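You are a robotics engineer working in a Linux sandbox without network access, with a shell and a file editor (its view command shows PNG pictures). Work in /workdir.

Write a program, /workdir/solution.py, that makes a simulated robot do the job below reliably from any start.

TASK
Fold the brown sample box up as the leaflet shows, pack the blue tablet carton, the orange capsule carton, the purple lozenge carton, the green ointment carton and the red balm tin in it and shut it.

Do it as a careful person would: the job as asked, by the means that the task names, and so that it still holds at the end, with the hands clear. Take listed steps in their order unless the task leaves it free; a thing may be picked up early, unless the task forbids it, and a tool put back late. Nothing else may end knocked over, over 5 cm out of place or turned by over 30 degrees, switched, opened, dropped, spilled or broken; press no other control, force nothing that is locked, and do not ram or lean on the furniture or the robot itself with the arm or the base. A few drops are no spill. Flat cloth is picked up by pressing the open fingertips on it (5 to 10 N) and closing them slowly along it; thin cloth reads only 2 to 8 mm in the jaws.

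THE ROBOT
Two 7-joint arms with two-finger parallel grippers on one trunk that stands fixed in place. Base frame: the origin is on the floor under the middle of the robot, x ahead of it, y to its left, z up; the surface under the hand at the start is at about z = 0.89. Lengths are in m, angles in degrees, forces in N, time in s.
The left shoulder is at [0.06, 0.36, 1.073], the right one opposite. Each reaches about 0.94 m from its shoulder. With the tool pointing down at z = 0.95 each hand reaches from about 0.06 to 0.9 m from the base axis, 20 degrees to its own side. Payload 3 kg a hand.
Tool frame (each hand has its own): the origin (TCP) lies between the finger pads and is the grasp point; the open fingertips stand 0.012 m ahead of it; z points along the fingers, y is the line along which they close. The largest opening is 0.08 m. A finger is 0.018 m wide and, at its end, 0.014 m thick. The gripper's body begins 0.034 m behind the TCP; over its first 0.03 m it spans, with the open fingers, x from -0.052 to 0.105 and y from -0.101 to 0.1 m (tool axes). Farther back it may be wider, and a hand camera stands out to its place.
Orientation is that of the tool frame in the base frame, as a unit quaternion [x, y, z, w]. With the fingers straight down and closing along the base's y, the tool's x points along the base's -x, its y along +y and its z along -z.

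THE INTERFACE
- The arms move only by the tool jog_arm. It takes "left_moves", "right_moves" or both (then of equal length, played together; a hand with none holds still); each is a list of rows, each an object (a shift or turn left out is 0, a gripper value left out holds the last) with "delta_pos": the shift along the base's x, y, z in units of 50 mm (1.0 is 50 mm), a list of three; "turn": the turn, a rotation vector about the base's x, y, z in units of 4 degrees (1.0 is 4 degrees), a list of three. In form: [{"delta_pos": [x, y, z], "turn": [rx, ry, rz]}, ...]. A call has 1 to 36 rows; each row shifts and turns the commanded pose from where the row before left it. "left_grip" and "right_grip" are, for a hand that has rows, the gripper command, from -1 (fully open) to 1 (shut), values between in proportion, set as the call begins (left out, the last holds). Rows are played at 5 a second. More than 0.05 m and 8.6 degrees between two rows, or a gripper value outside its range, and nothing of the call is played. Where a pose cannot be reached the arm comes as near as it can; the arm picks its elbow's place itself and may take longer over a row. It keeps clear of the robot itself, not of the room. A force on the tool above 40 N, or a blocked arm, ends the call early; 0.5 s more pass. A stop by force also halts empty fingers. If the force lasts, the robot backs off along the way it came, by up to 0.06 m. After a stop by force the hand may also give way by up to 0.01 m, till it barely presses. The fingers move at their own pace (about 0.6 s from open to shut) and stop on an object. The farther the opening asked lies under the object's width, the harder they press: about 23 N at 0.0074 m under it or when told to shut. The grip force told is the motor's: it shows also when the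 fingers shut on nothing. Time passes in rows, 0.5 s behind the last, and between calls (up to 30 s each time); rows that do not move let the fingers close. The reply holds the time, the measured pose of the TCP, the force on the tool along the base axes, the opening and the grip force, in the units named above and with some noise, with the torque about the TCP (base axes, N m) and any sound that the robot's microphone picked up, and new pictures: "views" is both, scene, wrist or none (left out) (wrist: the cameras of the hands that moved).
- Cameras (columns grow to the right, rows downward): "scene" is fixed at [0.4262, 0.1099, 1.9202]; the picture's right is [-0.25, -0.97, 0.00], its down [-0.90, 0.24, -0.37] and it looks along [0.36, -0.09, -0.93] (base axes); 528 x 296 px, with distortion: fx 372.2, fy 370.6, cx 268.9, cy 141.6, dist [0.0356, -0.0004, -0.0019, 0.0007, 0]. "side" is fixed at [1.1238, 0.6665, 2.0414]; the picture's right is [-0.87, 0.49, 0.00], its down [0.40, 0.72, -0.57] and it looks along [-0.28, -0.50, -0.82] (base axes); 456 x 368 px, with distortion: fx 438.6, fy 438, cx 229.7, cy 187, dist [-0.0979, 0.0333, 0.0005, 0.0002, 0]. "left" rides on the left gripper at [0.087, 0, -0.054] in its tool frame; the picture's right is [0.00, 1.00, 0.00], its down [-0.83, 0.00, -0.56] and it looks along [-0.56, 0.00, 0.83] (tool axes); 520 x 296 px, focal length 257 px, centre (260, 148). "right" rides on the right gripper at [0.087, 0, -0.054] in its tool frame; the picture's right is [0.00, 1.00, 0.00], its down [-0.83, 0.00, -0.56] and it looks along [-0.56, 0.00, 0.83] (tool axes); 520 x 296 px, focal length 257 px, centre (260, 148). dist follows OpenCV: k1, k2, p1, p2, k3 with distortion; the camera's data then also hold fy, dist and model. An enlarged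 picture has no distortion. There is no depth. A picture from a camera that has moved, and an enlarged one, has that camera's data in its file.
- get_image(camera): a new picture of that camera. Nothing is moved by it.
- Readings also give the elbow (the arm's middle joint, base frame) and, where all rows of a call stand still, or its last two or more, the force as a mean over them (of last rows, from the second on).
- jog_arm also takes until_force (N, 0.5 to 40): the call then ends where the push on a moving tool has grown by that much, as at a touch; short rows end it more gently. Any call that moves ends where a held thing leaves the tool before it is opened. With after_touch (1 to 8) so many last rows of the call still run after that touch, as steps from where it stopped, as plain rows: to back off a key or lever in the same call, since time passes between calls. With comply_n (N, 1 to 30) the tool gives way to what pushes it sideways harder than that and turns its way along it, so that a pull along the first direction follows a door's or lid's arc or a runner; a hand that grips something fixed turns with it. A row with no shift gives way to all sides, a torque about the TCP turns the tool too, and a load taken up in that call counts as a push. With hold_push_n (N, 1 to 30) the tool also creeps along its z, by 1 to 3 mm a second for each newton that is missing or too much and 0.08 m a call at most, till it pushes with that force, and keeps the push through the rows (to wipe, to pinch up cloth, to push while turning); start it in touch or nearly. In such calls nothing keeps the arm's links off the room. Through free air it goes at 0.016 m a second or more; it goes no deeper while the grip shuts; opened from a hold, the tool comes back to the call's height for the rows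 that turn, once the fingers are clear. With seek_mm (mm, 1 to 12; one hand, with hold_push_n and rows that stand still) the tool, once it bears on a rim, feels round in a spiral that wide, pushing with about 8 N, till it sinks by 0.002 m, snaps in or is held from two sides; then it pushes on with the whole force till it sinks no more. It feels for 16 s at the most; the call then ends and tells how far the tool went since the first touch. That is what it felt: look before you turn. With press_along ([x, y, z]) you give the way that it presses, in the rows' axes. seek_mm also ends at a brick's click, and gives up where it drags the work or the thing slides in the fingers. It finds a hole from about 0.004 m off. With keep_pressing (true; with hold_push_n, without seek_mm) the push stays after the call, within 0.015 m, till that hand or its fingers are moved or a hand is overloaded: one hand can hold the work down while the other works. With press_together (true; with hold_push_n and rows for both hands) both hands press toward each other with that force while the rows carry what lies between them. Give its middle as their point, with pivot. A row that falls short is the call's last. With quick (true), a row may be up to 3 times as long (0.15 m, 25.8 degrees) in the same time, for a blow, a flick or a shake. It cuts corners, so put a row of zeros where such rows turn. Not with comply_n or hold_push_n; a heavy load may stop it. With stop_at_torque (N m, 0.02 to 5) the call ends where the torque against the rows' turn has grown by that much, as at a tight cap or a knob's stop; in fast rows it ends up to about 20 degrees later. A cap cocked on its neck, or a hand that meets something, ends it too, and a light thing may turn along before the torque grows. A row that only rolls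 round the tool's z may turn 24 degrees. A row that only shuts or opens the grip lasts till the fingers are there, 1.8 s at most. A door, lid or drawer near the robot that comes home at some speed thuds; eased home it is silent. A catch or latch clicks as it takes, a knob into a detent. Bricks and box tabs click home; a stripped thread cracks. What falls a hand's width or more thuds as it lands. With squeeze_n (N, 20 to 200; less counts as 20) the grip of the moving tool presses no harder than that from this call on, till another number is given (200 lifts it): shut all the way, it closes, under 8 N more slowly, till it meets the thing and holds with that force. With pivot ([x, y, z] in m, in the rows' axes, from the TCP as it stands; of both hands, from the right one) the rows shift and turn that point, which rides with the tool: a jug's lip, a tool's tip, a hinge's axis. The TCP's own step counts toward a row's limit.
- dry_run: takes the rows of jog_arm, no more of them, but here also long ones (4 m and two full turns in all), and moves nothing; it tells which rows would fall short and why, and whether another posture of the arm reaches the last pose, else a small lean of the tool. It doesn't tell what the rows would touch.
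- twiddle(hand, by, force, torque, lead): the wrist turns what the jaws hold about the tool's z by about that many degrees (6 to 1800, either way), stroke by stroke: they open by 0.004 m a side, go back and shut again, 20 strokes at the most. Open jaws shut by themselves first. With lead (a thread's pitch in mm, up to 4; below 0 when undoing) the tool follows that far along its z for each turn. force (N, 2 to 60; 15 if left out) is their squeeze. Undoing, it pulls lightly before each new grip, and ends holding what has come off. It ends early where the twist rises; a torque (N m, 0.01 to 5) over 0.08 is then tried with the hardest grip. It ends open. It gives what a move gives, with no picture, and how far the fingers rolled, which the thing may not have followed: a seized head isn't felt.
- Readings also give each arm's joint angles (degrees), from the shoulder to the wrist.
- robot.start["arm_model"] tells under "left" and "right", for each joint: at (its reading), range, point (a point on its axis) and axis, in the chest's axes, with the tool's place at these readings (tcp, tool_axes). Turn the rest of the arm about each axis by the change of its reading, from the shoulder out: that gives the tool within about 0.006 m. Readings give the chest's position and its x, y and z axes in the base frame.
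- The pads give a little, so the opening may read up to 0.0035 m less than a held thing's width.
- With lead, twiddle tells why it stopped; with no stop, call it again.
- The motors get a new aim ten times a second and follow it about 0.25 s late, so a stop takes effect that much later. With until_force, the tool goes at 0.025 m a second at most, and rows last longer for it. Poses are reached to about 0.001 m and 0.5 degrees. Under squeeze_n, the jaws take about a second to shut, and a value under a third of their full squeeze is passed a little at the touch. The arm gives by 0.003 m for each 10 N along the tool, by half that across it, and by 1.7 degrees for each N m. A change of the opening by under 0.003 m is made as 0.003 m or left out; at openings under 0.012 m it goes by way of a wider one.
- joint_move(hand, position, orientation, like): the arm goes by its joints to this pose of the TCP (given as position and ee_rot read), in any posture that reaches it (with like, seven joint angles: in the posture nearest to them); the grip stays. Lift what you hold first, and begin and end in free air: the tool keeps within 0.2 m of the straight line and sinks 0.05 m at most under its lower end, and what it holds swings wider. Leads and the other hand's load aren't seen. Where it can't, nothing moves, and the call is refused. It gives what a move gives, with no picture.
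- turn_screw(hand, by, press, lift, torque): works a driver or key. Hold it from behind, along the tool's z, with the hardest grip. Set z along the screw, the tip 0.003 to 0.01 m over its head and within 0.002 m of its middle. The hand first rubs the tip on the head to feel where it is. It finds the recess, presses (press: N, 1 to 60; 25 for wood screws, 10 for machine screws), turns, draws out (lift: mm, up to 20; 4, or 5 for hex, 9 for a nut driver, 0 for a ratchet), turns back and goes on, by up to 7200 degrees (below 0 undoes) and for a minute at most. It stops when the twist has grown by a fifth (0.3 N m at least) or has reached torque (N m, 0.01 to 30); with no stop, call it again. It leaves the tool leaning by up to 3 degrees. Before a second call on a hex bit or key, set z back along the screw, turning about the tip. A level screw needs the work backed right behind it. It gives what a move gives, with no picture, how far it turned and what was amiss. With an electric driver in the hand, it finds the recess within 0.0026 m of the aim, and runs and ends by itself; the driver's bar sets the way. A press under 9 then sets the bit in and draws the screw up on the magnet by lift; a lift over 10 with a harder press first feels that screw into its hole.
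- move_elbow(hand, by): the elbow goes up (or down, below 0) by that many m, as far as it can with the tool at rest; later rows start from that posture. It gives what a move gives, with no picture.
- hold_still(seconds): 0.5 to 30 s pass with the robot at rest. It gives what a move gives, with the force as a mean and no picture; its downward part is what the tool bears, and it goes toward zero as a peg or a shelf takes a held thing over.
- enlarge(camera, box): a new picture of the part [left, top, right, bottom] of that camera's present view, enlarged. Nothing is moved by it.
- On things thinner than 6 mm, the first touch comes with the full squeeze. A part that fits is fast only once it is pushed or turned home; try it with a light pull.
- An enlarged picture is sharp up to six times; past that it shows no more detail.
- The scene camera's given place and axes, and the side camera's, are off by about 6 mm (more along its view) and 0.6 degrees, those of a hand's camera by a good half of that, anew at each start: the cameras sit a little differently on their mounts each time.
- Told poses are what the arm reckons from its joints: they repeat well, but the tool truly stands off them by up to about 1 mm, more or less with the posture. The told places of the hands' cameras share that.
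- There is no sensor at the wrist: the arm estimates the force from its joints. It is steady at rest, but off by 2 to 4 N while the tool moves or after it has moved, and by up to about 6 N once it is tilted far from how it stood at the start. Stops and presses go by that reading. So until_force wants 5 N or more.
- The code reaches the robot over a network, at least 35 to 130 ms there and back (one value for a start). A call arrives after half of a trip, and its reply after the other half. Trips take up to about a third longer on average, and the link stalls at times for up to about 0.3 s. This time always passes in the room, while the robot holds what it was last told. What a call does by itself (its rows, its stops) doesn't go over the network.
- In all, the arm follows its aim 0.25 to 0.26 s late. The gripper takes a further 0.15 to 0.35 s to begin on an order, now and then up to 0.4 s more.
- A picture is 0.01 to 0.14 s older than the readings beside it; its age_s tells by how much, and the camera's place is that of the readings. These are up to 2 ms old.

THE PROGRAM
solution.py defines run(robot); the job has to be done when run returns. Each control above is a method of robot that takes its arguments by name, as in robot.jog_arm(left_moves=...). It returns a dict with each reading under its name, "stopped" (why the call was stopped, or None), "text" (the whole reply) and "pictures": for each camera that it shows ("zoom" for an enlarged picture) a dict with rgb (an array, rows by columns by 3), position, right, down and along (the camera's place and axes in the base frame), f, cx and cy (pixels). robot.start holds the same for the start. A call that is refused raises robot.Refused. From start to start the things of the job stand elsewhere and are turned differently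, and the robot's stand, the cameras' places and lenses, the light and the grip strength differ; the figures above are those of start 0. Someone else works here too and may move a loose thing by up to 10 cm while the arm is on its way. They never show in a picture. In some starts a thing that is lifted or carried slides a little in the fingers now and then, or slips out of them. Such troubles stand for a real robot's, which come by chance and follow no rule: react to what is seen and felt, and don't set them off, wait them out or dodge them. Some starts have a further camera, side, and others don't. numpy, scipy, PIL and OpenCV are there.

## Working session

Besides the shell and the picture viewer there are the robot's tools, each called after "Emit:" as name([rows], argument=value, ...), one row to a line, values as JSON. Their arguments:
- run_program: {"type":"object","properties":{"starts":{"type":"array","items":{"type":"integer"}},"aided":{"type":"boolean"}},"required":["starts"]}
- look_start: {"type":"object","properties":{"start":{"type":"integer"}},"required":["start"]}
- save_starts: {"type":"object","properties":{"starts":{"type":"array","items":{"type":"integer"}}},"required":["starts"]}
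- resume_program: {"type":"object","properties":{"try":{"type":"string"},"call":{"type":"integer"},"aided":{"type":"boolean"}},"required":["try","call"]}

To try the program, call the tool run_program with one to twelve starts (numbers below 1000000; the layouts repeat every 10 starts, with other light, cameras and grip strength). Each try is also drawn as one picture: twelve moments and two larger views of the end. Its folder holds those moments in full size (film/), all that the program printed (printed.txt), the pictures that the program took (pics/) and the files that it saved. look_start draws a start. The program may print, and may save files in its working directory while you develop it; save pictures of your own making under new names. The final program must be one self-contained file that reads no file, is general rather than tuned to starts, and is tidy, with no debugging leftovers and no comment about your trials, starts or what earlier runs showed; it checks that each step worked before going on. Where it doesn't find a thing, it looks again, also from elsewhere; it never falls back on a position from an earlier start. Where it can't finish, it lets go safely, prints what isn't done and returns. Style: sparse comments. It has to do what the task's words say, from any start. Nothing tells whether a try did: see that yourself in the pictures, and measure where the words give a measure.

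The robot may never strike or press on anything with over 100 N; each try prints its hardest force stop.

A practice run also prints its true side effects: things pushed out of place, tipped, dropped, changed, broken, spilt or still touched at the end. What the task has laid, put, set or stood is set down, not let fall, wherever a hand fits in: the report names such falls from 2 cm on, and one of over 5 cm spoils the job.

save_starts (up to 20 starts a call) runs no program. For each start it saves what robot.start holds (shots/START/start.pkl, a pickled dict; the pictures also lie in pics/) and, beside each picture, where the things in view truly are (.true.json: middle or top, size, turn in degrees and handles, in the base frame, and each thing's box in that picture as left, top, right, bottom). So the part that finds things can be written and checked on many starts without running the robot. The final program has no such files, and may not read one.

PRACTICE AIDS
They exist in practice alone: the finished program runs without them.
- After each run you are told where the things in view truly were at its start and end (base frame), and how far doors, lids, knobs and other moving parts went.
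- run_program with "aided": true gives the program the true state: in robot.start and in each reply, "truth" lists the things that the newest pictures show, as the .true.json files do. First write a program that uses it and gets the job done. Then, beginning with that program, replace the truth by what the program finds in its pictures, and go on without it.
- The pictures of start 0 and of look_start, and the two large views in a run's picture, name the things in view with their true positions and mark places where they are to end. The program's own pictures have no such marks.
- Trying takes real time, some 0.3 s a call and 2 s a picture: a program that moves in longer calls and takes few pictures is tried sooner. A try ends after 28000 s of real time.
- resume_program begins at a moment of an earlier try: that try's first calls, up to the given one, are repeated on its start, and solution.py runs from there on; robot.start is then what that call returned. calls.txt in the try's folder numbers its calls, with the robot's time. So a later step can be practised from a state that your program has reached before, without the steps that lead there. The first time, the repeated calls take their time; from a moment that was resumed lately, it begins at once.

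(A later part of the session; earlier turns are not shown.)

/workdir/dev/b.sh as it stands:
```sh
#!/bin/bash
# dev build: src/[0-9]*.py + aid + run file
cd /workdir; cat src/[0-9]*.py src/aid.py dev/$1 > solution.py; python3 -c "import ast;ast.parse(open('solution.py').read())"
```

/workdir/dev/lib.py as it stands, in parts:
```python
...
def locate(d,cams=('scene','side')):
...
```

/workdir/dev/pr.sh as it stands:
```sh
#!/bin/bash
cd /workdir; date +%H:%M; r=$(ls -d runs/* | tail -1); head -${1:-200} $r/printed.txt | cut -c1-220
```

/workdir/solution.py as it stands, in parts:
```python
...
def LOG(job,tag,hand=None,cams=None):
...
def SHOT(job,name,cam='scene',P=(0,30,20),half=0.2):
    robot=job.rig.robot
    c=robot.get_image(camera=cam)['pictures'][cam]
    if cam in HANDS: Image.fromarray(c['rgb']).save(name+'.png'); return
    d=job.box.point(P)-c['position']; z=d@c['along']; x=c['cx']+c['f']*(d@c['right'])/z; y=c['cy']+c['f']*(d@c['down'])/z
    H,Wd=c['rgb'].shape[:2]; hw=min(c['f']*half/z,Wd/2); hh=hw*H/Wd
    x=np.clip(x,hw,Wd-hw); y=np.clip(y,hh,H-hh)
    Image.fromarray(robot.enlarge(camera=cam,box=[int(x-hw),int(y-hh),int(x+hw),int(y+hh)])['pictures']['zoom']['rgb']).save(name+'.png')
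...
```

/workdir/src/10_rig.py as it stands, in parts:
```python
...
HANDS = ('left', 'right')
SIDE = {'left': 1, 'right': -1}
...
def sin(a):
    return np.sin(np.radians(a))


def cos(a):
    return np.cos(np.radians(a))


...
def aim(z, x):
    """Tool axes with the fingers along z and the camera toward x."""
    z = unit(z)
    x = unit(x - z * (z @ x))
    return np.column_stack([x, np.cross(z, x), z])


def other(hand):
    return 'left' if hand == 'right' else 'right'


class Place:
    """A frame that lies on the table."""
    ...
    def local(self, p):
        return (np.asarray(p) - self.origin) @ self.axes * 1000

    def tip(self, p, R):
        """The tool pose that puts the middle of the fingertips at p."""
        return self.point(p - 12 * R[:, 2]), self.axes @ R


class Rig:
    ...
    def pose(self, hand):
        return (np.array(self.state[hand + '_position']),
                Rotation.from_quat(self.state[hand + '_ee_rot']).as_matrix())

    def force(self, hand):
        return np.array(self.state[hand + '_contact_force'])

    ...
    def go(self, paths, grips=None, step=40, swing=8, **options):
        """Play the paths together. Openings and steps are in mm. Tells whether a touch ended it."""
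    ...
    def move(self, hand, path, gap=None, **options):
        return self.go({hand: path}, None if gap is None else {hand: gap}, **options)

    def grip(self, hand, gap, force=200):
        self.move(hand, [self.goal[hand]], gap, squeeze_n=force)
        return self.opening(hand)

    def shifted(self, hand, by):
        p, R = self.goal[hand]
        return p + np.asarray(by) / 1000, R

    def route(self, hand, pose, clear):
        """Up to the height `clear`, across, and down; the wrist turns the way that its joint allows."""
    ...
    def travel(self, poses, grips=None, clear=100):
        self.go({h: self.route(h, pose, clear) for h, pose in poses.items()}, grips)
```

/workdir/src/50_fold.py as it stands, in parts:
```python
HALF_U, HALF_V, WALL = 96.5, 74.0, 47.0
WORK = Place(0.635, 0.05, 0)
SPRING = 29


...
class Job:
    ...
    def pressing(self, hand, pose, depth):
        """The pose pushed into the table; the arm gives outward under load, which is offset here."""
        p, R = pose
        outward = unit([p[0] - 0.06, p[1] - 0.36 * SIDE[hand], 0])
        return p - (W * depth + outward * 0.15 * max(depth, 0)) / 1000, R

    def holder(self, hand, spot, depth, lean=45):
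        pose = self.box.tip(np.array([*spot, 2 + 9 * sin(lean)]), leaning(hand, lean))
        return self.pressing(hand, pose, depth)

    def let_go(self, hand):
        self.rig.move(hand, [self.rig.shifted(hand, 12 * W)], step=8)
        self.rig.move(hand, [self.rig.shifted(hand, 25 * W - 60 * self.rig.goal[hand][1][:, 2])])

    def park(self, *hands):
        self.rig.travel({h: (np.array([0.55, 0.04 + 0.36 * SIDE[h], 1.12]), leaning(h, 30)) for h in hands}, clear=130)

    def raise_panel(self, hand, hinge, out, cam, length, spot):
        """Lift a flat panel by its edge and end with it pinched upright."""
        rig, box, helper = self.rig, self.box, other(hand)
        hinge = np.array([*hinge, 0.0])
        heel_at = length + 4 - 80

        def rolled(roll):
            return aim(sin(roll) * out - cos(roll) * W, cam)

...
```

Emit:
resume_program(try="017_start4", call=21, aided=true)

```text
start 4: the program ran to its end; ended at 180 s after 52 calls; force stops 0; side effects: sb box is still touched; picture: runs/019_start4/film.png
truly, at the start (base frame, m): brown sample box middle [0.714, -0.027, 0.891], turned 11.0 degrees; blue tablet carton middle [0.614, -0.345, 0.903], turned -86.0 degrees; brown sample box inside top [0.714, -0.025, 0.893], turned 11.0 degrees; orange capsule carton middle [0.689, -0.34, 0.903], turned -86.0 degrees; purple lozenge carton middle [0.937, 0.291, 0.903], turned -156.0 degrees; green ointment carton middle [0.971, 0.213, 0.904], turned -156.0 degrees; red balm tin middle [0.764, -0.335, 0.903], turned -86.0 degrees; brown sample box left lid wing middle [0.57, 0.143, 0.891], turned to 0.0 degrees (shut 90.0, open 0.0); steel sample tray middle [0.689, -0.34, 0.896], turned -86.0 degrees; brown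 sample box left back ear middle [0.578, 0.047, 0.891], turned to 0.0 degrees (shut 90.0, open 0.0); brown sample box left front ear middle [0.614, -0.147, 0.891], turned to -0.0 degrees (shut 90.0, open 0.0); brown sample box lid middle [0.679, 0.16, 0.891], turned to -0.0 degrees (shut 90.0, open 0.0); brown sample box lid flap middle [0.662, 0.247, 0.891], turned to 0.0 degrees (shut 90.0, open 0.0); brown sample box inner wall middle [0.742, -0.175, 0.891], turned to -0.0 degrees (shut 90.0, open 0.0); brown sample box wall top middle [0.737, -0.149, 0.891], turned to -0.0 degrees (shut 90.0, open 0.0); brown sample box back wall middle [0.696, 0.07, 0.891], turned to -0.0 degrees (shut 90.0, open 0.0)
truly, at the end (base frame, m): brown sample box middle [0.716, -0.027, 0.891], turned 11.0 degrees; blue tablet carton middle [0.614, -0.345, 0.903], turned -86.0 degrees; brown sample box inside top [0.716, -0.026, 0.893], turned 11.0 degrees; orange capsule carton middle [0.689, -0.34, 0.903], turned -86.0 degrees; purple lozenge carton middle [0.937, 0.291, 0.903], turned -156.0 degrees; green ointment carton middle [0.971, 0.213, 0.904], turned -156.0 degrees; red balm tin middle [0.764, -0.335, 0.903], turned -86.0 degrees; brown sample box left front ear middle [0.622, -0.14, 0.916], turned to -39.8 degrees (shut 90.0, open 0.0); brown sample box left side middle [0.623, -0.045, 0.915], turned to 94.4 degrees (shut 90.0, open 0.0); brown sample box right back ear middle [0.815, 0.091, 0.892], turned to 0.3 degrees (shut 90.0, open 0.0); brown sample box right side middle [0.834, -0.005, 0.892], turned to 0.4 degrees (shut 90.0, open 0.0); brown sample box back wall middle [0.697, 0.069, 0.891], turned to 0.1 degrees (shut 90.0, open 0.0); brown sample box front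 wall middle [0.734, -0.123, 0.892], turned to 0.1 degrees (shut 90.0, open 0.0); brown sample box wall top middle [0.739, -0.15, 0.892], turned to -0.0 degrees (shut 90.0, open 0.0); brown sample box left back ear middle [0.589, 0.041, 0.916], turned to -39.9 degrees (shut 90.0, open 0.0); brown sample box right lid wing middle [0.787, 0.183, 0.892], turned to 0.1 degrees (shut 90.0, open 0.0)
truly, parts that move: brown sample box left lid wing turns from 90 (shut) to 0 (open) degrees: 0 at the start, 0 to 0 on the way, 0 at the end; brown sample box left back ear turns from 90 (shut) to 0 (open) degrees: 0 at the start, -70.7 to 0.1 on the way, -39.9 at the end; brown sample box left front ear turns from 90 (shut) to 0 (open) degrees: -0 at the start, -70.8 to -0 on the way, -39.8 at the end; brown sample box lid turns from 90 (shut) to 0 (open) degrees: -0 at the start, -0 to -0 on the way, 0 at the end; brown sample box lid flap turns from 90 (shut) to 0 (open) degrees: 0 at the start, 0 to 0 on the way, 0 at the end; brown sample box inner wall turns from 90 (shut) to 0 (open) degrees: -0 at the start, -0 to -0 on the way, -0 at the end; brown sample box wall top turns from 90 (shut) to 0 (open) degrees: -0 at the start, -0 to -0 on the way, -0 at the end; brown sample box back wall turns from 90 (shut) to 0 (open) degrees: -0 at the start, -0 to 0.2 on the way, 0.1 at the end
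BOX [ 0.7148 -0.0271] 10.5 tilt 0 Ns=89.3
  held 30 t=35 | R [-97 -51  23] e[0 0 0] F[0 0 0] o2.5 g45 | L [70 46  9] e[ 2 -1 15] F[-1  0 22] o0.0 g34 | Ns=89.1 
  open t=67 | R [-98 -51  23] e[-1  0  0] F[-1  0  1] o79.9 g0 | L [70 46  9] e[ 2  0 15] F[-1  0 22] o0.0 g34 | Ns=51.5 
  10s later t=67 | R [-98 -51  23] e[-1  0  0] F[-1  0  1] o79.9 g0 | L [70 46  9] e[ 2  0 15] F[-1  0 22] o0.0 g34 | Ns=51.5 
  at 135 for 0 t=83 | R [-36 -52  28] e[-2  0  2] F[-3  0  3] o79.9 g0 | L [70 46  9] e[ 2 -1 15] F[-1  0 23] o0.0 g34 | Ns=130.5 
  rest t=85 | R [-98 -52  30] e[-1  0  0] F[1 1 0] o79.9 g0 | L [70 46  9] e[ 2 -1 15] F[ 0  0 22] o0.0 g33 | Ns=66.3 
  at 135 for 10 t=90 | R [-36 -52  28] e[-1  0  2] F[-3  0  4] o79.9 g0 | L [70 46  9] e[ 2 -1 15] F[ 0  0 22] o0.0 g34 | Ns=130.5 
  rest t=103 | R [-98 -52  31] e[-1  0  1] F[ 1 -1  0] o79.9 g0 | L [70 46  9] e[ 2  0 15] F[ 0  0 22] o0.0 g34 | Ns=76.7 
  at 155 for 0 t=109 | R [-31 -52  23] e[-4  0  6] F[-7 -2 10] o79.9 g0 | L [70 46  9] e[ 2  0 15] F[ 1 -1 22] o0.0 g33 | Ns=141.6 NFe=-13.2 
  rest t=111 | R [-98 -53  31] e[-1 -1  1] F[1 0 0] o79.9 g0 | L [71 46  9] e[ 2  0 15] F[ 0  0 22] o0.0 g33 | Ns=80.0 NFe=-3.5 
  at 172 for 0 t=116 | R [-28 -52  19] e[-4  0 11] F[-12  -3  20] o79.9 g0 | L [71 46  9] e[ 2  0 15] F[ 1 -1 22] o0.0 g34 | Ns=148.1 NFe=-29.8 
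  rest t=119 | R [-98 -53  31] e[-2 -1  1] F[1 0 1] o79.9 g0 | L [71 46  9] e[ 3  0 15] F[-1  0 23] o0.0 g34 | Ns=83.5 NFe=-17.4 
  at 172 for 3 t=124 | R [-28 -52  18] e[-4  0 10] F[-8 -2 19] o79.9 g0 | L [71 46  9] e[ 2  0 15] F[ 1 -1 22] o0.0 g34 | Ns=158.2 NFe=-69.8 NBe=-69.8 
  rest t=130 | R [-98 -53  32] e[-2 -1  2] F[0 0 1] o79.9 g0 | L [71 46  9] e[ 3  0 15] F[ 0  0 22] o0.0 g33 | Ns=92.0 NFe=-36.3 NBe=-36.3 
  at 172 for 20 t=135 | R [-26 -52  14] e[-2  0  7] F[-5  0 10] o79.9 g0 | L [71 46  9] e[ 3  0 15] F[ 0  0 22] o0.0 g34 | Ns=158.3 NFe=-70.8 NBe=-70.7 
  rest t=158 | R [-99 -52  32] e[-2  0  2] F[2 0 2] o79.9 g0 | L [71 46  9] e[ 3  0 15] F[ 0  0 23] o0.0 g34 | Ns=94.5 NFe=-39.8 NBe=-39.9 
  20s later t=158 | R [-99 -52  32] e[-2  0  2] F[2 0 2] o79.9 g0 | L [71 46  9] e[ 3  0 15] F[ 0  0 23] o0.0 g34 | Ns=94.4 NFe=-39.8 NBe=-39.9 
BOX [ 0.716  -0.0274] 11.0 tilt 0 Ns=94.4 NFe=-39.8 NBe=-39.9
```

```bash
cd /workdir
python3 - <<'EOF'
s=open('src/50_fold.py').read()
i=s.index('    def raise_panel')
s=s[:i]+'''    def hold(self, helper, spot, hand, pose, gap):
        """Bring both hands to their places and pin the card down with the helper's fingertips."""
        self.rig.travel({hand: pose, helper: self.holder(helper, spot, -40)}, {hand: gap, helper: 0})
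        self.rig.move(helper, [self.holder(helper, spot, -7)], step=20)
        self.rig.move(helper, [self.holder(helper, spot, 15)], step=5)

    def fold_panel(self, hand, hinge, out, cam, length, over, spot):
        """Lift a flat panel by its edge, fold it over to the angle `over` and let the crease set."""
        rig, box, helper = self.rig, self.box, other(hand)
        hinge = np.array([*hinge, 0.0])
        heel_at = length + 4 - 80

        def rolled(roll):
            return aim(sin(roll) * out - cos(roll) * W, cam)

        def across(roll):
            return cos(roll) * out + sin(roll) * W

        def heel(roll, gap, depth=9):
            mid = hinge + out * heel_at + W * (3 + max(0, 12 * sin(roll))) + across(roll) * gap / 2
            return self.pressing(hand, box.tip(mid, rolled(roll + 0.1 * max(depth, 0))), depth)

        def toe(s, w, roll=-4):
            return box.tip(hinge + out * s + W * w - across(roll) * 40, rolled(roll))

        def face(angle, r):
            return np.array([r * cos(angle) + 1.5 * sin(angle), 1.5 + r * sin(angle) - 1.5 * cos(angle)])

        def span(angle):
            roll = 0
            for _ in range(12):
                d = face(angle, length) - [heel_at, 3 + max(0, 12 * sin(roll))]
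                roll = np.degrees(np.arctan2(d[1], d[0])) - 0.25
            return roll, np.linalg.norm(d)

        # One finger presses inside the crease, the other grips the cut edge, and the hand rolls.
        self.hold(helper, spot, hand, heel(-1.8, 80, -30), 80)
        rig.move(hand, [heel(-1.8, 80, -6)], step=20)
        rig.move(hand, [heel(-1.8, 80)], step=5)
        gap = rig.grip(hand, 58, 20) + 1
        LOG(self, 'sq', hand)
        hinge = hinge + out * ((box.local(rig.pose(hand)[0]) - hinge) @ out + gap / 2 - length)
        heel_at = length - gap
        roll, gap = span(50)
        rig.move(hand, [heel(*span(a)) for a in range(5, 51, 5)], gap - 5)
        LOG(self, 's1', hand)
        rig.wait(2)
        rig.move(hand, [heel(roll, gap + 3, 4), heel(roll, gap + 3, -4)], step=6)
        rig.move(hand, [heel(roll, 72, -4)] * 2, 80)
        # The edge now stands clear of the table, and the pad carries it on round.
        rig.move(hand, [toe(length + 9, 30, 10), toe(length + 6, 3)])
        LOG(self, 'open', hand)
        below = length * sin(21) - 3
        rig.move(hand, [toe(*face(a, length) - [2, below]) for a in range(22, 83, 5)], step=5)
        LOG(self, 's2', hand)
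        rig.move(hand, [toe(*face(a, length - 12)) for a in np.linspace(90, over, 10)], step=5)
        rig.wait(10)
        LOG(self, 'over', hand)
        rig.move(hand, [toe(*face(a, length - 12)) for a in np.linspace(over, 80, 6)]
                 + [toe(length / 2, length - 10), toe(length / 2, length + 25)], step=15)
        LOG(self, 'off', hand)

    def fold_sides(self):
        rig = self.rig
        self.fold_panel('right', (-HALF_U, 10), -U, -V, WALL, 148, (0, 175))
        self.let_go('left')
        self.locate()
        held = np.array([-HALF_U, -10, WALL - 22])
        rig.travel({'right': self.box.tip(held, aim(-W, -V))}, {'right': 40}, clear=80)
        rig.grip('right', 0)
        LOG(self, 'pinch', 'right')
        rig.move('right', [WORK.tip(held, aim(-W, -V))], step=10, swing=2)
        rig.grip('right', 30)
        rig.move('right', [rig.shifted('right', 60 * W)], step=20)
        self.park('right')
        self.locate()
        self.fold_panel('left', (HALF_U, -10), U, V, WALL, 148, (0, -152))

    def fold_ears(self, hand, over):
        """The right hand turns the front ears in, the left hand the back ones."""
        rig, helper, end = self.rig, other(hand), SIDE[hand]

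        def pushing(side, angle, off=0, w=22):
            along = cos(angle) * end * V - sin(angle) * side * U
            back = cos(angle) * side * U + sin(angle) * end * V
            reach = 1.5 + off + 16 * abs(back[0]) + 9.5 * abs(back[1])
            hinge = np.array([side * (HALF_U + 2), end * 70.5, w])
            return self.box.tip(hinge + 32 * along + reach * back, aim(-W, end * V))

        self.hold(helper, (0, -end * 163 + 11), hand, pushing(-1, -25, 5, 90), 0)
        for side in (-1, 1):
            rig.travel({hand: pushing(side, -25, 5)}, clear=80)
            rig.move(hand, [pushing(side, a) for a in np.linspace(-15, over, 18)], step=8)
            rig.wait(10)
            LOG(self, 'ear over', hand)
            rig.move(hand, [pushing(side, a) for a in np.linspace(over, 80, 8)] + [pushing(side, 75, 5, 70)], step=15)
            LOG(self, 'ear off', hand)
        self.let_go(helper)
'''
s=s.replace("WORK = Place(0.635, 0.05, 0)\nSPRING = 29\n","WORK = Place(0.62, 0.04, 0)\n")
open('src/50_fold.py','w').write(s)
s=open('src/10_rig.py').read()
s=s.replace("    def shifted(self","    def wait(self, seconds):\n        self.state = self.robot.hold_still(seconds=seconds)\n\n    def shifted(self")
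open('src/10_rig.py','w').write(s)
EOF
cat > dev/r1.py <<'EOF'
def run(robot):
    j=Job(robot); j.locate()
    j.fold_sides(); j.let_go('right'); j.locate()
    j.fold_ears('left',155); j.locate()
    j.fold_ears('right',160); j.park(*HANDS); j.locate()
    SHOT(j,'a'); SHOT(j,'b','side')
EOF
dev/b.sh r1.py
```

```text
(no output)
```

Emit:
run_program(starts=[4], aided=true)

```text
start 4: the program ran to its end; ended at 226 s after 116 calls; force stops 0; side effects: none; picture: runs/020_start4/film.png
truly, at the start (base frame, m): brown sample box middle [0.714, -0.027, 0.891], turned 11.0 degrees; blue tablet carton middle [0.614, -0.345, 0.903], turned -86.0 degrees; brown sample box inside top [0.714, -0.025, 0.893], turned 11.0 degrees; orange capsule carton middle [0.689, -0.34, 0.903], turned -86.0 degrees; purple lozenge carton middle [0.937, 0.291, 0.903], turned -156.0 degrees; green ointment carton middle [0.971, 0.213, 0.904], turned -156.0 degrees; red balm tin middle [0.764, -0.335, 0.903], turned -86.0 degrees; brown sample box left lid wing middle [0.57, 0.143, 0.891], turned to 0.0 degrees (shut 90.0, open 0.0); steel sample tray middle [0.689, -0.34, 0.896], turned -86.0 degrees; brown sample box left back ear middle [0.578, 0.047, 0.891], turned to 0.0 degrees (shut 90.0, open 0.0); brown sample box left front ear middle [0.614, -0.147, 0.891], turned to -0.0 degrees (shut 90.0, open 0.0); brown sample box lid middle [0.679, 0.16, 0.891], turned to -0.0 degrees (shut 90.0, open 0.0); brown sample box lid flap middle [0.662, 0.247, 0.891], turned to 0.0 degrees (shut 90.0, open 0.0); brown sample box inner wall middle [0.742, -0.175, 0.891], turned to -0.0 degrees (shut 90.0, open 0.0); brown sample box wall top middle [0.737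, -0.149, 0.891], turned to -0.0 degrees (shut 90.0, open 0.0); brown sample box back wall middle [0.696, 0.07, 0.891], turned to -0.0 degrees (shut 90.0, open 0.0)
truly, at the end (base frame, m): brown sample box middle [0.657, 0.039, 0.892], turned 1.0 degrees; blue tablet carton middle [0.614, -0.345, 0.903], turned -86.0 degrees; brown sample box inside top [0.657, 0.041, 0.893], turned 1.0 degrees; orange capsule carton middle [0.689, -0.34, 0.903], turned -86.0 degrees; purple lozenge carton middle [0.937, 0.291, 0.903], turned -156.0 degrees; green ointment carton middle [0.971, 0.213, 0.904], turned -156.0 degrees; red balm tin middle [0.764, -0.335, 0.903], turned -86.0 degrees; brown sample box lid flap middle [0.653, 0.317, 0.892], turned to 0.1 degrees (shut 90.0, open 0.0); steel sample tray middle [0.689, -0.34, 0.896], turned -86.0 degrees; brown sample box left lid wing middle [0.544, 0.231, 0.892], turned to 0.3 degrees (shut 90.0, open 0.0); brown sample box lid middle [0.654, 0.229, 0.891], turned to 0.7 degrees (shut 90.0, open 0.0); brown sample box inner wall middle [0.659, -0.112, 0.893], turned to 0.7 degrees (shut 90.0, open 0.0); brown sample box left front ear middle [0.56, -0.062, 0.915], turned to 3.9 degrees (shut 90.0, open 0.0); brown sample box left back ear middle [0.555, 0.135, 0.915], turned to -1.2 degrees (shut 90.0, open 0.0); brown sample box wall top middle [0.658, -0.086, 0.892], turned to 0.4 degrees (shut 90.0, open 0.0); brown sample box right lid wing middle [0.764, 0.234, 0.892], turned to 0.3 degrees (shut 90.0, open 0.0)
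truly, parts that move: brown sample box left lid wing turns from 90 (shut) to 0 (open) degrees: 0 at the start, 0 to 0.3 on the way, 0.3 at the end; brown sample box left back ear turns from 90 (shut) to 0 (open) degrees: 0 at the start, -13.2 to 1.4 on the way, -1.2 at the end; brown sample box left front ear turns from 90 (shut) to 0 (open) degrees: -0 at the start, -12.9 to 3.9 on the way, 3.9 at the end; brown sample box lid turns from 90 (shut) to 0 (open) degrees: -0 at the start, -0 to 4.3 on the way, 0.7 at the end; brown sample box lid flap turns from 90 (shut) to 0 (open) degrees: 0 at the start, 0 to 0.1 on the way, 0.1 at the end; brown sample box inner wall turns from 90 (shut) to 0 (open) degrees: -0 at the start, -0 to 3.3 on the way, 0.7 at the end; brown sample box wall top turns from 90 (shut) to 0 (open) degrees: -0 at the start, -0.5 to 1.7 on the way, 0.4 at the end; brown sample box back wall turns from 90 (shut) to 0 (open) degrees: -0 at the start, -5.7 to 2 on the way, -0.9 at the end
  off t=47 | R [-79  11  75] e[0 1 0] F[0 0 0] o79.9 g0 | L [  1 176   9] e[ 3  0 16] F[-1 -2 30] o0.0 g33 | Ns=84.5 
BOX [ 0.7133 -0.026 ] 10.9 tilt 0 Ns=84.5
  pinch t=54 | R [-95  -9  25] e[2 1 0] F[0 0 0] o2.7 g45 | L [ -1 218  73] e[0 0 0] F[-2  0  1] o0.0 g33 | Ns=90.1 
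BOX [0.6211 0.0404] -0.1 tilt 0 Ns=84.6
  sq t=84 | L [111 -10   3] e[ 5 -1 10] F[ 8  0 13] o59.6 g10 | R [   0 -152    9] e[ 2  1 16] F[-5 -2 35] o0.0 g35 | Ns=84.4 Fs=1.7 
  s1 t=86 | L [104 -11  22] e[ 2 -2  8] F[ 4  3 11] o46.6 g0 | R [   0 -152    9] e[ 2  1 16] F[-4 -2 35] o0.0 g35 | Ns=84.4 Fs=3.8 
  open t=93 | L [108 -13   7] e[ 0 -3  1] F[-2  0  1] o79.7 g0 | R [   0 -152    9] e[ 2  1 16] F[-6 -2 36] o0.0 g34 | Ns=84.4 Fs=3.8 
  s2 t=97 | L [ 67 -10  47] e[ 6  0 10] F[ 9  4 12] o79.9 g2 | R [  -1 -152    9] e[ 2  1 16] F[-6 -2 35] o0.0 g35 | Ns=84.4 Fs=70.3 
  over t=111 | L [ 28 -12  28] e[ 2 -2  3] F[ 1 -1  5] o79.9 g1 | R [   1 -152    9] e[ 3  0 16] F[-4 -2 34] o0.0 g35 | Ns=84.4 Fs=136.2 FFe=-2.4 FBe=-2.5 
  off t=114 | L [ 78 -12  75] e[ 0 -2  1] F[-2 -2 -1] o79.7 g0 | R [   1 -152    9] e[ 3  0 16] F[-3 -2 34] o0.0 g35 | Ns=84.4 Fs=80.4 FFe=-1.2 FBe=-1.2 
BOX [0.6144 0.04  ] 1.8 tilt 0 Ns=84.4 Fs=80.3 FFe=-1.2 FBe=-1.2
  ear over t=138 | L [-67  48  23] e[ 0 -2  1] F[-1  3  2] o0.0 g32 | R [   4 -160    9] e[ 6 -8 16] F[  2 -12  34] o0.0 g34 | Ns=132.0 NFe=-1.3 FFe=-1.2 NBe=-1.3 
  ear off t=141 | L [-72  96  70] e[ 0 -2  0] F[1 0 0] o0.0 g32 | R [   4 -159    9] e[ 6 -7 16] F[  3 -10  34] o0.0 g36 | Ns=84.5 NFe=-1.3 FFe=-1.2 NBe=1.3 
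  ear over t=159 | L [67 49 22] e[ 0 -1  0] F[-2  0  0] o0.0 g32 | R [   4 -157    9] e[ 6 -4 16] F[ 3 -7 34] o0.0 g36 | Fs=80.6 NFe=-1.2 NBe=1.4 
  ear off t=162 | L [73 96 71] e[ 0 -2  1] F[-1 -1  0] o0.0 g32 | R [   4 -157    9] e[ 6 -4 16] F[ 3 -7 34] o0.0 g34 | Fs=80.6 NFe=-1.2 
BOX [0.6352 0.0367] -5.7 tilt 0 Fs=80.5 NBe=1.4
  ear over t=192 | R [-68 -47  24] e[1 1 2] F[-1 -2  2] o0.0 g35 | L [  3 183   9] e[ 6  9 16] F[ 3 13 28] o0.0 g32 | Ns=118.4 NFe=1.1 NBe=-1.2 
  ear off t=196 | R [-72 -97  70] e[1 1 0] F[0 0 0] o0.0 g34 | L [  3 180   9] e[ 5  6 15] F[ 3  9 28] o0.0 g32 | Ns=84.5 NFe=3.9 NBe=-1.2 
  ear over t=214 | R [ 70 -47  23] e[1 1 1] F[0 0 1] o0.0 g34 | L [  1 174   9] e[ 3 -1 16] F[-1  1 31] o0.0 g32 | Fs=80.9 FFe=-1.3 back=-1.3 
  ear off t=217 | R [ 73 -98  71] e[0 0 1] F[0 0 0] o0.0 g35 | L [  1 174   9] e[ 3 -1 16] F[-1  1 31] o0.0 g32 | FFe=-1.3 NBe=-1.2 back=-1.3 
BOX [0.657 0.039] 1.0 tilt 0 NFe=3.9 NBe=-1.2
```

```bash
cd /workdir; python3 - <<'EOF'
s=open('src/50_fold.py').read()
s=s.replace("        heel_at = length + 4 - 80\n","        heel_at, press = length + 4 - 80, 10\n")
s=s.replace('''        def heel(roll, gap, depth=9):
''','''        def heel(roll, gap, depth):
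''')
s=s.replace("rolled(roll + 0.1 * max(depth, 0))","rolled(roll + 1.2 * (depth > 5))")
a=s.index("        rig.move(hand, [heel(-1.8, 80)], step=5)"); b=s.index("        rig.wait(2)")
s=s[:a]+'''        free = rig.force(hand)[2]
        rig.move(hand, [heel(-1.8, 80, press)], step=5)
        LOG(self, 'down', hand)
        press = np.clip(press * 22 / max(rig.force(hand)[2] - free, 1), 10, 17)
        rig.move(hand, [heel(-1.8, 80, press)], step=5)
        LOG(self, 'down %.1f' % press, hand)
        rig.move(hand, [heel(-1.8, 74, press)], 56, squeeze_n=20)
        gap = rig.grip(hand, 56, 20) + 1
        LOG(self, 'sq', hand)
        found = hinge + out * ((box.local(rig.pose(hand)[0]) - hinge) @ out + gap / 2 - length)
        hinge, heel_at = hinge + out * (heel_at + 37 + gap / 2 - length), length - gap
        roll, gap = span(50)
        rig.move(hand, [heel(*span(a), press) for a in range(5, 51, 5)], gap - 5)
        LOG(self, 's1', hand)
'''+s[b:]
s=s.replace("        # The edge now stands clear of the table, and the pad carries it on round.\n","        # The edge now stands clear of the table, and the pad carries it on round.\n        hinge = found\n        rig.sync(hand)\n")
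a=s.index("    def fold_ears")
s=s[:a]+'''    def fold_ears(self, hand, over):
        """The right hand turns the front ears in, the left hand the back ones."""
        rig, helper, end = self.rig, other(hand), SIDE[hand]

        def swung(side, angle, w=22):
            along = cos(angle) * end * V - sin(angle) * side * U
            return self.box.tip(np.array([side * HALF_U, end * 70.5, w]) + 41 * along, aim(-W, along))

        self.hold(helper, (0, -end * 163 + 11), hand, swung(-1, 0, 80), 44)
        for side in (-1, 1):
            rig.travel({hand: swung(side, 0)}, {hand: 44}, clear=80)
            rig.grip(hand, 0)
            LOG(self, 'ear pinch', hand)
            rig.move(hand, [swung(side, a) for a in np.linspace(0, over, 20)[1:]])
            rig.wait(10)
            LOG(self, 'ear over', hand)
            print(rig.state[hand + '_joint angles'])
            rig.move(hand, [swung(side, a) for a in np.linspace(over, 85, 9)[1:]])
            rig.grip(hand, 20)
            rig.move(hand, [rig.shifted(hand, 55 * W)], step=20)
            LOG(self, 'ear off', hand)
        self.let_go(helper)
'''
open('src/50_fold.py','w').write(s)
s=open('src/10_rig.py').read()
s=s.replace("    def shifted(self","    def sync(self, hand):\n        self.goal[hand] = self.pose(hand)\n\n    def shifted(self")
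s=s.replace('''        self.go({h: self.route(h, pose, clear) for h, pose in poses.items()}, grips)
''','''        self.go({h: self.route(h, pose, clear) for h, pose in poses.items()}, grips)
        for hand in poses:
            self.sync(hand)
''')
open('src/10_rig.py','w').write(s)
EOF
sed -i "s/fold_ears('left',155)/fold_ears('left',144)/; s/fold_ears('right',160)/fold_ears('right',144)/" dev/r1.py; dev/b.sh r1.py
```

```text
(no output)
```

Emit:
run_program(starts=[4], aided=true)

```text
start 4: the program crashed; ended at 85 s after 58 calls; force stops 1, the hardest at 40 N; side effects: sb box is still touched; sb box inner is still touched; picture: runs/021_start4/film.png
truly, at the start (base frame, m): brown sample box middle [0.714, -0.027, 0.891], turned 11.0 degrees; blue tablet carton middle [0.614, -0.345, 0.903], turned -86.0 degrees; brown sample box inside top [0.714, -0.025, 0.893], turned 11.0 degrees; orange capsule carton middle [0.689, -0.34, 0.903], turned -86.0 degrees; purple lozenge carton middle [0.937, 0.291, 0.903], turned -156.0 degrees; green ointment carton middle [0.971, 0.213, 0.904], turned -156.0 degrees; red balm tin middle [0.764, -0.335, 0.903], turned -86.0 degrees; brown sample box left lid wing middle [0.57, 0.143, 0.891], turned to 0.0 degrees (shut 90.0, open 0.0); steel sample tray middle [0.689, -0.34, 0.896], turned -86.0 degrees; brown sample box left back ear middle [0.578, 0.047, 0.891], turned to 0.0 degrees (shut 90.0, open 0.0); brown sample box left front ear middle [0.614, -0.147, 0.891], turned to -0.0 degrees (shut 90.0, open 0.0); brown sample box lid middle [0.679, 0.16, 0.891], turned to -0.0 degrees (shut 90.0, open 0.0); brown sample box lid flap middle [0.662, 0.247, 0.891], turned to 0.0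 degrees (shut 90.0, open 0.0); brown sample box inner wall middle [0.742, -0.175, 0.891], turned to -0.0 degrees (shut 90.0, open 0.0); brown sample box wall top middle [0.737, -0.149, 0.891], turned to -0.0 degrees (shut 90.0, open 0.0); brown sample box back wall middle [0.696, 0.07, 0.891], turned to -0.0 degrees (shut 90.0, open 0.0)
truly, at the end (base frame, m): brown sample box middle [0.621, 0.039, 0.891], turned 0.0 degrees; blue tablet carton middle [0.614, -0.345, 0.903], turned -86.0 degrees; brown sample box inside top [0.621, 0.041, 0.893], turned 0.0 degrees; orange capsule carton middle [0.689, -0.34, 0.903], turned -86.0 degrees; purple lozenge carton middle [0.937, 0.291, 0.903], turned -156.0 degrees; green ointment carton middle [0.971, 0.213, 0.904], turned -156.0 degrees; red balm tin middle [0.764, -0.335, 0.903], turned -86.0 degrees; brown sample box inner wall middle [0.621, -0.112, 0.891], turned to 0.1 degrees (shut 90.0, open 0.0); brown sample box right side middle [0.741, 0.039, 0.893], turned to 2.9 degrees (shut 90.0, open 0.0); brown sample box wall top middle [0.621, -0.086, 0.891], turned to -0.2 degrees (shut 90.0, open 0.0); brown sample box front wall middle [0.621, -0.059, 0.892], turned to 0.0 degrees (shut 90.0, open 0.0); brown sample box right front ear middle [0.741, -0.061, 0.893], turned to 0.1 degrees (shut 90.0, open 0.0); brown sample box right back ear middle [0.741, 0.136, 0.893], turned to 0.3 degrees (shut 90.0, open 0.0); brown sample box left front ear middle [0.522, -0.061, 0.915], turned to -0.5 degrees (shut 90.0, open 0.0); brown sample box back wall middle [0.621, 0.137, 0.891], turned to 0.0 degrees (shut 90.0, open 0.0); brown sample box left side middle [0.522, 0.039, 0.915], turned to 83.6 degrees (shut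 90.0, open 0.0)
truly, parts that move: brown sample box left lid wing turns from 90 (shut) to 0 (open) degrees: 0 at the start, 0 to 0.3 on the way, 0.3 at the end; brown sample box left back ear turns from 90 (shut) to 0 (open) degrees: 0 at the start, -10.3 to 0 on the way, -0.4 at the end; brown sample box left front ear turns from 90 (shut) to 0 (open) degrees: -0 at the start, -10 to -0 on the way, -0.5 at the end; brown sample box lid turns from 90 (shut) to 0 (open) degrees: -0 at the start, -0 to 0.6 on the way, -0 at the end; brown sample box lid flap turns from 90 (shut) to 0 (open) degrees: 0 at the start, 0 to 0.1 on the way, 0.1 at the end; brown sample box inner wall turns from 90 (shut) to 0 (open) degrees: -0 at the start, -0 to 0.1 on the way, 0.1 at the end; brown sample box wall top turns from 90 (shut) to 0 (open) degrees: -0 at the start, -0.2 to -0 on the way, -0.2 at the end; brown sample box back wall turns from 90 (shut) to 0 (open) degrees: -0 at the start, -0.2 to 0.1 on the way, 0 at the end
] o72.7 g16 | L [  1 176   9] e[ 3  0 16] F[ 0 -1 28] o0.0 g33 |  
  s1 t=17 | R [-99  11  22] e[ 0  1 13] F[-10  -2  26] o62.6 g14 | L [  1 176   9] e[ 3  0 16] F[ 1 -2 27] o0.0 g34 | Ns=49.8 
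  open t=26 | R [-110   10    6] e[0 0 0] F[-1  0  0] o79.9 g0 | L [  1 176   9] e[ 3  0 16] F[-1  0 29] o0.0 g34 | Ns=24.1 
  s2 t=30 | R [-64  10  37] e[-1  0  0] F[-3  1  0] o79.9 g0 | L [  1 176   9] e[ 3  0 16] F[-1  0 29] o0.0 g34 | Ns=81.1 
  over t=43 | R [-29  10  27] e[-2  0  3] F[-6  0  5] o79.9 g0 | L [  1 176   9] e[ 3  0 16] F[ 0  0 28] o0.0 g34 | Ns=140.9 NFe=-10.0 NBe=-10.3 
  off t=46 | R [-81  10  75] e[-1  0  0] F[1 0 0] o79.9 g0 | L [  1 176   9] e[ 3  0 16] F[ 0  0 28] o0.0 g33 | Ns=83.6 
BOX [ 0.7132 -0.026 ] 10.8 tilt 0 Ns=83.6
  pinch t=53 | R [-96 -10  25] e[-1  0 -1] F[-1  0  1] o2.7 g44 | L [ -1 218  73] e[0 0 0] F[ 0 -1  0] o0.0 g33 | Ns=90.2 
BOX [0.6202 0.039 ] 0.1 tilt 0 Ns=83.7
  down t=80 | L [107  -9   2] e[ 1  1 10] F[ 0  0 17] o79.9 g0 | R [  -1 -152    9] e[ 1  0 16] F[-3 -1 34] o0.0 g35 | Ns=83.6 
  down 14.3 t=81 | L [107  -9   2] e[ 1  0 14] F[ 0  0 22] o79.9 g0 | R [  -1 -152    9] e[ 1  0 16] F[-3 -1 33] o0.0 g34 | Ns=83.6 
  sq t=83 | L [105  -9   2] e[ 2  0 15] F[ 5  1 23] o75.6 g16 | R [  -1 -152    9] e[ 1  0 16] F[-3 -1 33] o0.0 g34 | Ns=83.6 
Traceback (most recent call last):
  File "solution.py", line 351, in run
    j.fold_sides(); j.let_go('right'); j.locate()
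    ~~~~~~~~~~~~^^
  File "solution.py", line 280, in fold_sides
    self.fold_panel('left', (HALF_U, -10), U, V, WALL, 148, (0, -152))
    ~~~~~~~~~~~~~~~^^^^^^^^^^^^^^^^^^^^^^^^^^^^^^^^^^^^^^^^^^^^^^^^^^^
  File "solution.py", line 246, in fold_panel
    rig.move(hand, [heel(*span(a), press) for a in range(5, 51, 5)], gap - 5)
    ~~~~~~~~^^^^^^^^^^^^^^^^^^^^^^^^^^^^^^^^^^^^^^^^^^^^^^^^^^^^^^^^^^^^^^^^^
  File "solution.py", line 122, in move
    return self.go({hand: path}, None if gap is None else {hand: gap}, **options)
           ~~~~~~~^^^^^^^^^^^^^^^^^^^^^^^^^^^^^^^^^^^^^^^^^^^^^^^^^^^^^^^^^^^^^^^
  File "solution.py", line 112, in go
    raise Trouble(stopped)
<run_path>.Trouble: stopped in row 7 (left hand): the force on the tool passed its limit at 40 N (the readings are from after the stop); the commanded pose is now the measured one
```

```bash
cd /workdir; dev/pr.sh 24
```

```text
06:27
BOX [ 0.7135 -0.0267] 10.6 tilt 0 
  down t=11 | R [-109   11    2] e[ 0  1 10] F[-4  0 18] o79.7 g0 | L [  0 176   9] e[ 2  0 16] F[-1 -1 29] o0.0 g33 |  
  down 12.9 t=12 | R [-109   11    2] e[ 1  1 13] F[-6 -1 24] o79.7 g0 | L [  1 176   9] e[ 3  0 16] F[ 0 -1 28] o0.0 g34 |  
  sq t=14 | R [-106   10    2] e[ 0  1 13] F[-8 -2 24] o72.7 g16 | L [  1 176   9] e[ 3  0 16] F[ 0 -1 28] o0.0 g33 |  
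  s1 t=17 | R [-99  11  22] e[ 0  1 13] F[-10  -2  26] o62.6 g14 | L [  1 176   9] e[ 3  0 16] F[ 1 -2 27] o0.0 g34 | Ns=49.8 
  open t=26 | R [-110   10    6] e[0 0 0] F[-1  0  0] o79.9 g0 | L [  1 176   9] e[ 3  0 16] F[-1  0 29] o0.0 g34 | Ns=24.1 
  s2 t=30 | R [-64  10  37] e[-1  0  0] F[-3  1  0] o79.9 g0 | L [  1 176   9] e[ 3  0 16] F[-1  0 29] o0.0 g34 | Ns=81.1 
  over t=43 | R [-29  10  27] e[-2  0  3] F[-6  0  5] o79.9 g0 | L [  1 176   9] e[ 3  0 16] F[ 0  0 28] o0.0 g34 | Ns=140.9 NFe=-10.0 NBe=-10.3 
  off t=46 | R [-81  10  75] e[-1  0  0] F[1 0 0] o79.9 g0 | L [  1 176   9] e[ 3  0 16] F[ 0  0 28] o0.0 g33 | Ns=83.6 
BOX [ 0.7132 -0.026 ] 10.8 tilt 0 Ns=83.6
  pinch t=53 | R [-96 -10  25] e[-1  0 -1] F[-1  0  1] o2.7 g44 | L [ -1 218  73] e[0 0 0] F[ 0 -1  0] o0.0 g33 | Ns=90.2 
BOX [0.6202 0.039 ] 0.1 tilt 0 Ns=83.7
  down t=80 | L [107  -9   2] e[ 1  1 10] F[ 0  0 17] o79.9 g0 | R [  -1 -152    9] e[ 1  0 16] F[-3 -1 34] o0.0 g35 | Ns=83.6 
  down 14.3 t=81 | L [107  -9   2] e[ 1  0 14] F[ 0  0 22] o79.9 g0 | R [  -1 -152    9] e[ 1  0 16] F[-3 -1 33] o0.0 g34 | Ns=83.6 
  sq t=83 | L [105  -9   2] e[ 2  0 15] F[ 5  1 23] o75.6 g16 | R [  -1 -152    9] e[ 1  0 16] F[-3 -1 33] o0.0 g34 | Ns=83.6 
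Traceback (most recent call last):
  File "solution.py", line 351, in run
    j.fold_sides(); j.let_go('right'); j.locate()
    ~~~~~~~~~~~~^^
  File "solution.py", line 280, in fold_sides
```

```bash
cd /workdir; tail -26 runs/021_start4/calls.txt | tr '\n' ';'; python3 - <<'EOF'
s=open('/workdir/src/50_fold.py').read()
s=s.replace("        rig.move(hand, [heel(*span(a), press) for a in range(5, 51, 5)], gap - 5)\n","        for a in range(5, 51, 5):\n            rig.move(hand, [heel(*span(a), press)], span(a)[1] - 8)\n            LOG(self, 'a%d' % a, hand)\n")
open('/workdir/src/50_fold.py','w').write(s)
EOF
cat > dev/r2.py <<'EOF'
def run(robot):
    j=Job(robot); j.locate(); rig=j.rig
    j.fold_panel('left', (HALF_U, -10), U, V, WALL, 148, (0, -152))
EOF
dev/b.sh r2.py
```

```text
33 48.1 s get_image;34 48.2 s get_image;35 48.3 s get_image;36 51.7 s jog_arm;37 52.9 s jog_arm;38 53.0 s get_image;39 56.4 s jog_arm;40 57.6 s jog_arm;41 59.0 s jog_arm;42 65.4 s jog_arm;43 65.5 s get_image;44 65.6 s get_image;45 65.7 s get_image;46 65.8 s get_image;47 73.2 s jog_arm;48 75.0 s jog_arm;49 76.5 s jog_arm;50 78.3 s jog_arm;51 79.7 s jog_arm;52 79.8 s get_image;53 80.6 s jog_arm;54 80.7 s get_image;55 82.0 s jog_arm;56 82.8 s jog_arm;57 82.9 s get_image;58 84.8 s jog_arm;
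```

Emit:
resume_program(try="021_start4", call=42, aided=true)

```text
start 4: the program ran to its end; ended at 124 s after 48 calls; force stops 0; side effects: sb box inner is still touched; picture: runs/022_start4/film.png
truly, at the start (base frame, m): brown sample box middle [0.714, -0.027, 0.891], turned 11.0 degrees; blue tablet carton middle [0.614, -0.345, 0.903], turned -86.0 degrees; brown sample box inside top [0.714, -0.025, 0.893], turned 11.0 degrees; orange capsule carton middle [0.689, -0.34, 0.903], turned -86.0 degrees; purple lozenge carton middle [0.937, 0.291, 0.903], turned -156.0 degrees; green ointment carton middle [0.971, 0.213, 0.904], turned -156.0 degrees; red balm tin middle [0.764, -0.335, 0.903], turned -86.0 degrees; brown sample box left lid wing middle [0.57, 0.143, 0.891], turned to 0.0 degrees (shut 90.0, open 0.0); steel sample tray middle [0.689, -0.34, 0.896], turned -86.0 degrees; brown sample box left back ear middle [0.578, 0.047, 0.891], turned to 0.0 degrees (shut 90.0, open 0.0); brown sample box left front ear middle [0.614, -0.147, 0.891], turned to -0.0 degrees (shut 90.0, open 0.0); brown sample box lid middle [0.679, 0.16, 0.891], turned to -0.0 degrees (shut 90.0, open 0.0); brown sample box lid flap middle [0.662, 0.247, 0.891], turned to 0.0 degrees (shut 90.0, open 0.0); brown sample box inner wall middle [0.742, -0.175, 0.891], turned to -0.0 degrees (shut 90.0, open 0.0); brown sample box wall top middle [0.737, -0.149, 0.891], turned to -0.0 degrees (shut 90.0, open 0.0); brown sample box back wall middle [0.696, 0.07, 0.891], turned to -0.0 degrees (shut 90.0, open 0.0)
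truly, at the end (base frame, m): brown sample box middle [0.616, 0.039, 0.892], turned 1.0 degrees; blue tablet carton middle [0.614, -0.345, 0.903], turned -86.0 degrees; brown sample box inside top [0.616, 0.04, 0.893], turned 1.0 degrees; orange capsule carton middle [0.689, -0.34, 0.903], turned -86.0 degrees; purple lozenge carton middle [0.937, 0.291, 0.903], turned -156.0 degrees; green ointment carton middle [0.971, 0.213, 0.904], turned -156.0 degrees; red balm tin middle [0.764, -0.335, 0.903], turned -86.0 degrees; brown sample box inner wall middle [0.62, -0.112, 0.891], turned to 0.4 degrees (shut 90.0, open 0.0); brown sample box wall top middle [0.619, -0.086, 0.891], turned to -0.4 degrees (shut 90.0, open 0.0); brown sample box right side middle [0.716, 0.041, 0.915], turned to 80.6 degrees (shut 90.0, open 0.0); brown sample box front wall middle [0.618, -0.059, 0.891], turned to -0.0 degrees (shut 90.0, open 0.0); brown sample box right front ear middle [0.719, -0.059, 0.915], turned to -1.3 degrees (shut 90.0, open 0.0); brown sample box left front ear middle [0.519, -0.064, 0.915], turned to -0.5 degrees (shut 90.0, open 0.0); brown sample box right back ear middle [0.714, 0.138, 0.915], turned to -1.2 degrees (shut 90.0, open 0.0); brown sample box back wall middle [0.613, 0.136, 0.892], turned to 0.0 degrees (shut 90.0, open 0.0); brown sample box left side middle [0.517, 0.036, 0.915], turned to 83.6 degrees (shut 90.0, open 0.0)
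truly, parts that move: brown sample box left lid wing turns from 90 (shut) to 0 (open) degrees: 0 at the start, 0 to 0.3 on the way, 0.3 at the end; brown sample box left back ear turns from 90 (shut) to 0 (open) degrees: 0 at the start, -10.3 to 0 on the way, -0.4 at the end; brown sample box left front ear turns from 90 (shut) to 0 (open) degrees: -0 at the start, -10 to -0 on the way, -0.5 at the end; brown sample box lid turns from 90 (shut) to 0 (open) degrees: -0 at the start, -0 to 0.6 on the way, -0 at the end; brown sample box lid flap turns from 90 (shut) to 0 (open) degrees: 0 at the start, 0 to 0.1 on the way, 0.1 at the end; brown sample box inner wall turns from 90 (shut) to 0 (open) degrees: -0 at the start, -0 to 0.4 on the way, 0.4 at the end; brown sample box wall top turns from 90 (shut) to 0 (open) degrees: -0 at the start, -0.4 to -0 on the way, -0.4 at the end; brown sample box back wall turns from 90 (shut) to 0 (open) degrees: -0 at the start, -0.2 to 0.1 on the way, 0 at the end
BOX [0.6202 0.039 ] 0.1 tilt 0 Ns=83.7
  down t=79 | L [106 -10   2] e[ 0  0 10] F[-1  2 17] o79.9 g0 | R [  -1 -152    9] e[ 1  1 16] F[-1  1 32] o0.0 g35 | Ns=83.6 
  down 14.6 t=80 | L [106 -10   2] e[ 1 -1 15] F[ 1  1 22] o79.9 g0 | R [  -1 -152    9] e[ 1  1 16] F[-1  1 32] o0.0 g35 | Ns=83.6 
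  sq t=82 | L [105  -9   2] e[ 2  0 15] F[ 4 -1 22] o76.2 g17 | R [  -1 -152    9] e[ 1  1 16] F[-1  1 32] o0.0 g35 | Ns=83.6 
  a5 t=84 | L [105 -10   4] e[ 2 -1 15] F[ 7 -2 22] o76.0 g17 | R [  -1 -152    9] e[ 1  1 16] F[-1  1 33] o0.0 g35 | Ns=83.6 Fs=4.4 
  a10 t=85 | L [105 -10   6] e[ 2 -1 14] F[ 4  1 20] o75.6 g17 | R [  -1 -152    9] e[ 1  1 16] F[-1  1 33] o0.0 g35 | Ns=83.6 Fs=8.4 
  a15 t=87 | L [104  -9   8] e[ 2  0 14] F[ 7 -1 19] o75.0 g17 | R [  -1 -152    9] e[ 1  1 16] F[-2  1 33] o0.0 g35 | Ns=83.6 Fs=13.2 
  a20 t=88 | L [104 -10  10] e[ 2 -1 14] F[ 9  1 18] o74.3 g17 | R [  -1 -152    9] e[ 1  1 16] F[-2  1 33] o0.0 g35 | Ns=83.6 Fs=18.0 
  a25 t=90 | L [103  -9  12] e[ 2  0 14] F[ 7 -1 18] o72.7 g16 | R [  -1 -152    9] e[ 1  1 16] F[-1  1 32] o0.0 g34 | Ns=83.6 Fs=23.5 
  a30 t=90 | L [101 -10  13] e[ 1 -1 13] F[ 1  2 20] o66.2 g0 | R [  -1 -152    9] e[ 1  1 16] F[-1  1 33] o0.0 g35 | Ns=83.6 Fs=6.7 
  a35 t=91 | L [100 -10  15] e[ 1 -1 13] F[ 3  1 21] o65.9 g0 | R [  -1 -152    9] e[ 1  1 16] F[-1  1 33] o0.0 g35 | Ns=83.6 Fs=6.7 
  a40 t=93 | L [ 98 -10  17] e[ 0 -1 13] F[ 2  1 16] o61.9 g0 | R [  -1 -152    9] e[ 1  1 16] F[-1  1 33] o0.0 g34 | Ns=83.6 Fs=6.7 
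  a45 t=94 | L [ 97 -10  19] e[ 1 -1 13] F[ 4  2 18] o61.6 g0 | R [  -1 -152    9] e[ 1  1 16] F[ 0  1 32] o0.0 g35 | Ns=83.6 Fs=6.7 
  a50 t=96 | L [ 96 -10  20] e[ 1 -1 13] F[ 1  2 19] o59.6 g0 | R [  -1 -152    9] e[ 1  1 16] F[-1  1 32] o0.0 g35 | Ns=83.6 Fs=6.7 
  s1 t=96 | L [ 96 -10  20] e[ 1 -1 13] F[ 1  2 19] o59.6 g0 | R [  -1 -152    9] e[ 1  1 16] F[-1  1 32] o0.0 g35 | Ns=83.6 Fs=6.7 
  open t=103 | L [110 -10   6] e[0 0 1] F[-1  0  0] o79.8 g0 | R [  -1 -152    9] e[ 1  1 16] F[-3  1 34] o0.0 g35 | Ns=83.6 Fs=6.7 
  s2 t=107 | L [65 -9 38] e[2 1 1] F[ 5 -1  2] o79.9 g1 | R [  -2 -153    9] e[ 0  0 16] F[-4  0 33] o0.0 g34 | Ns=83.6 Fs=75.3 
  over t=120 | L [29 -9 28] e[2 1 4] F[2 0 7] o79.9 g1 | R [  -2 -153    9] e[ 0  0 16] F[-4  0 33] o0.0 g35 | Ns=83.6 Fs=136.0 FFe=-2.2 FBe=-2.3 
  off t=123 | L [ 81 -10  75] e[1 0 0] F[ 0  0 -1] o79.8 g0 | R [  -2 -153    9] e[ 0  0 16] F[-4  0 33] o0.0 g34 | Ns=83.6 Fs=80.6 FFe=-1.3 FBe=-1.2
```

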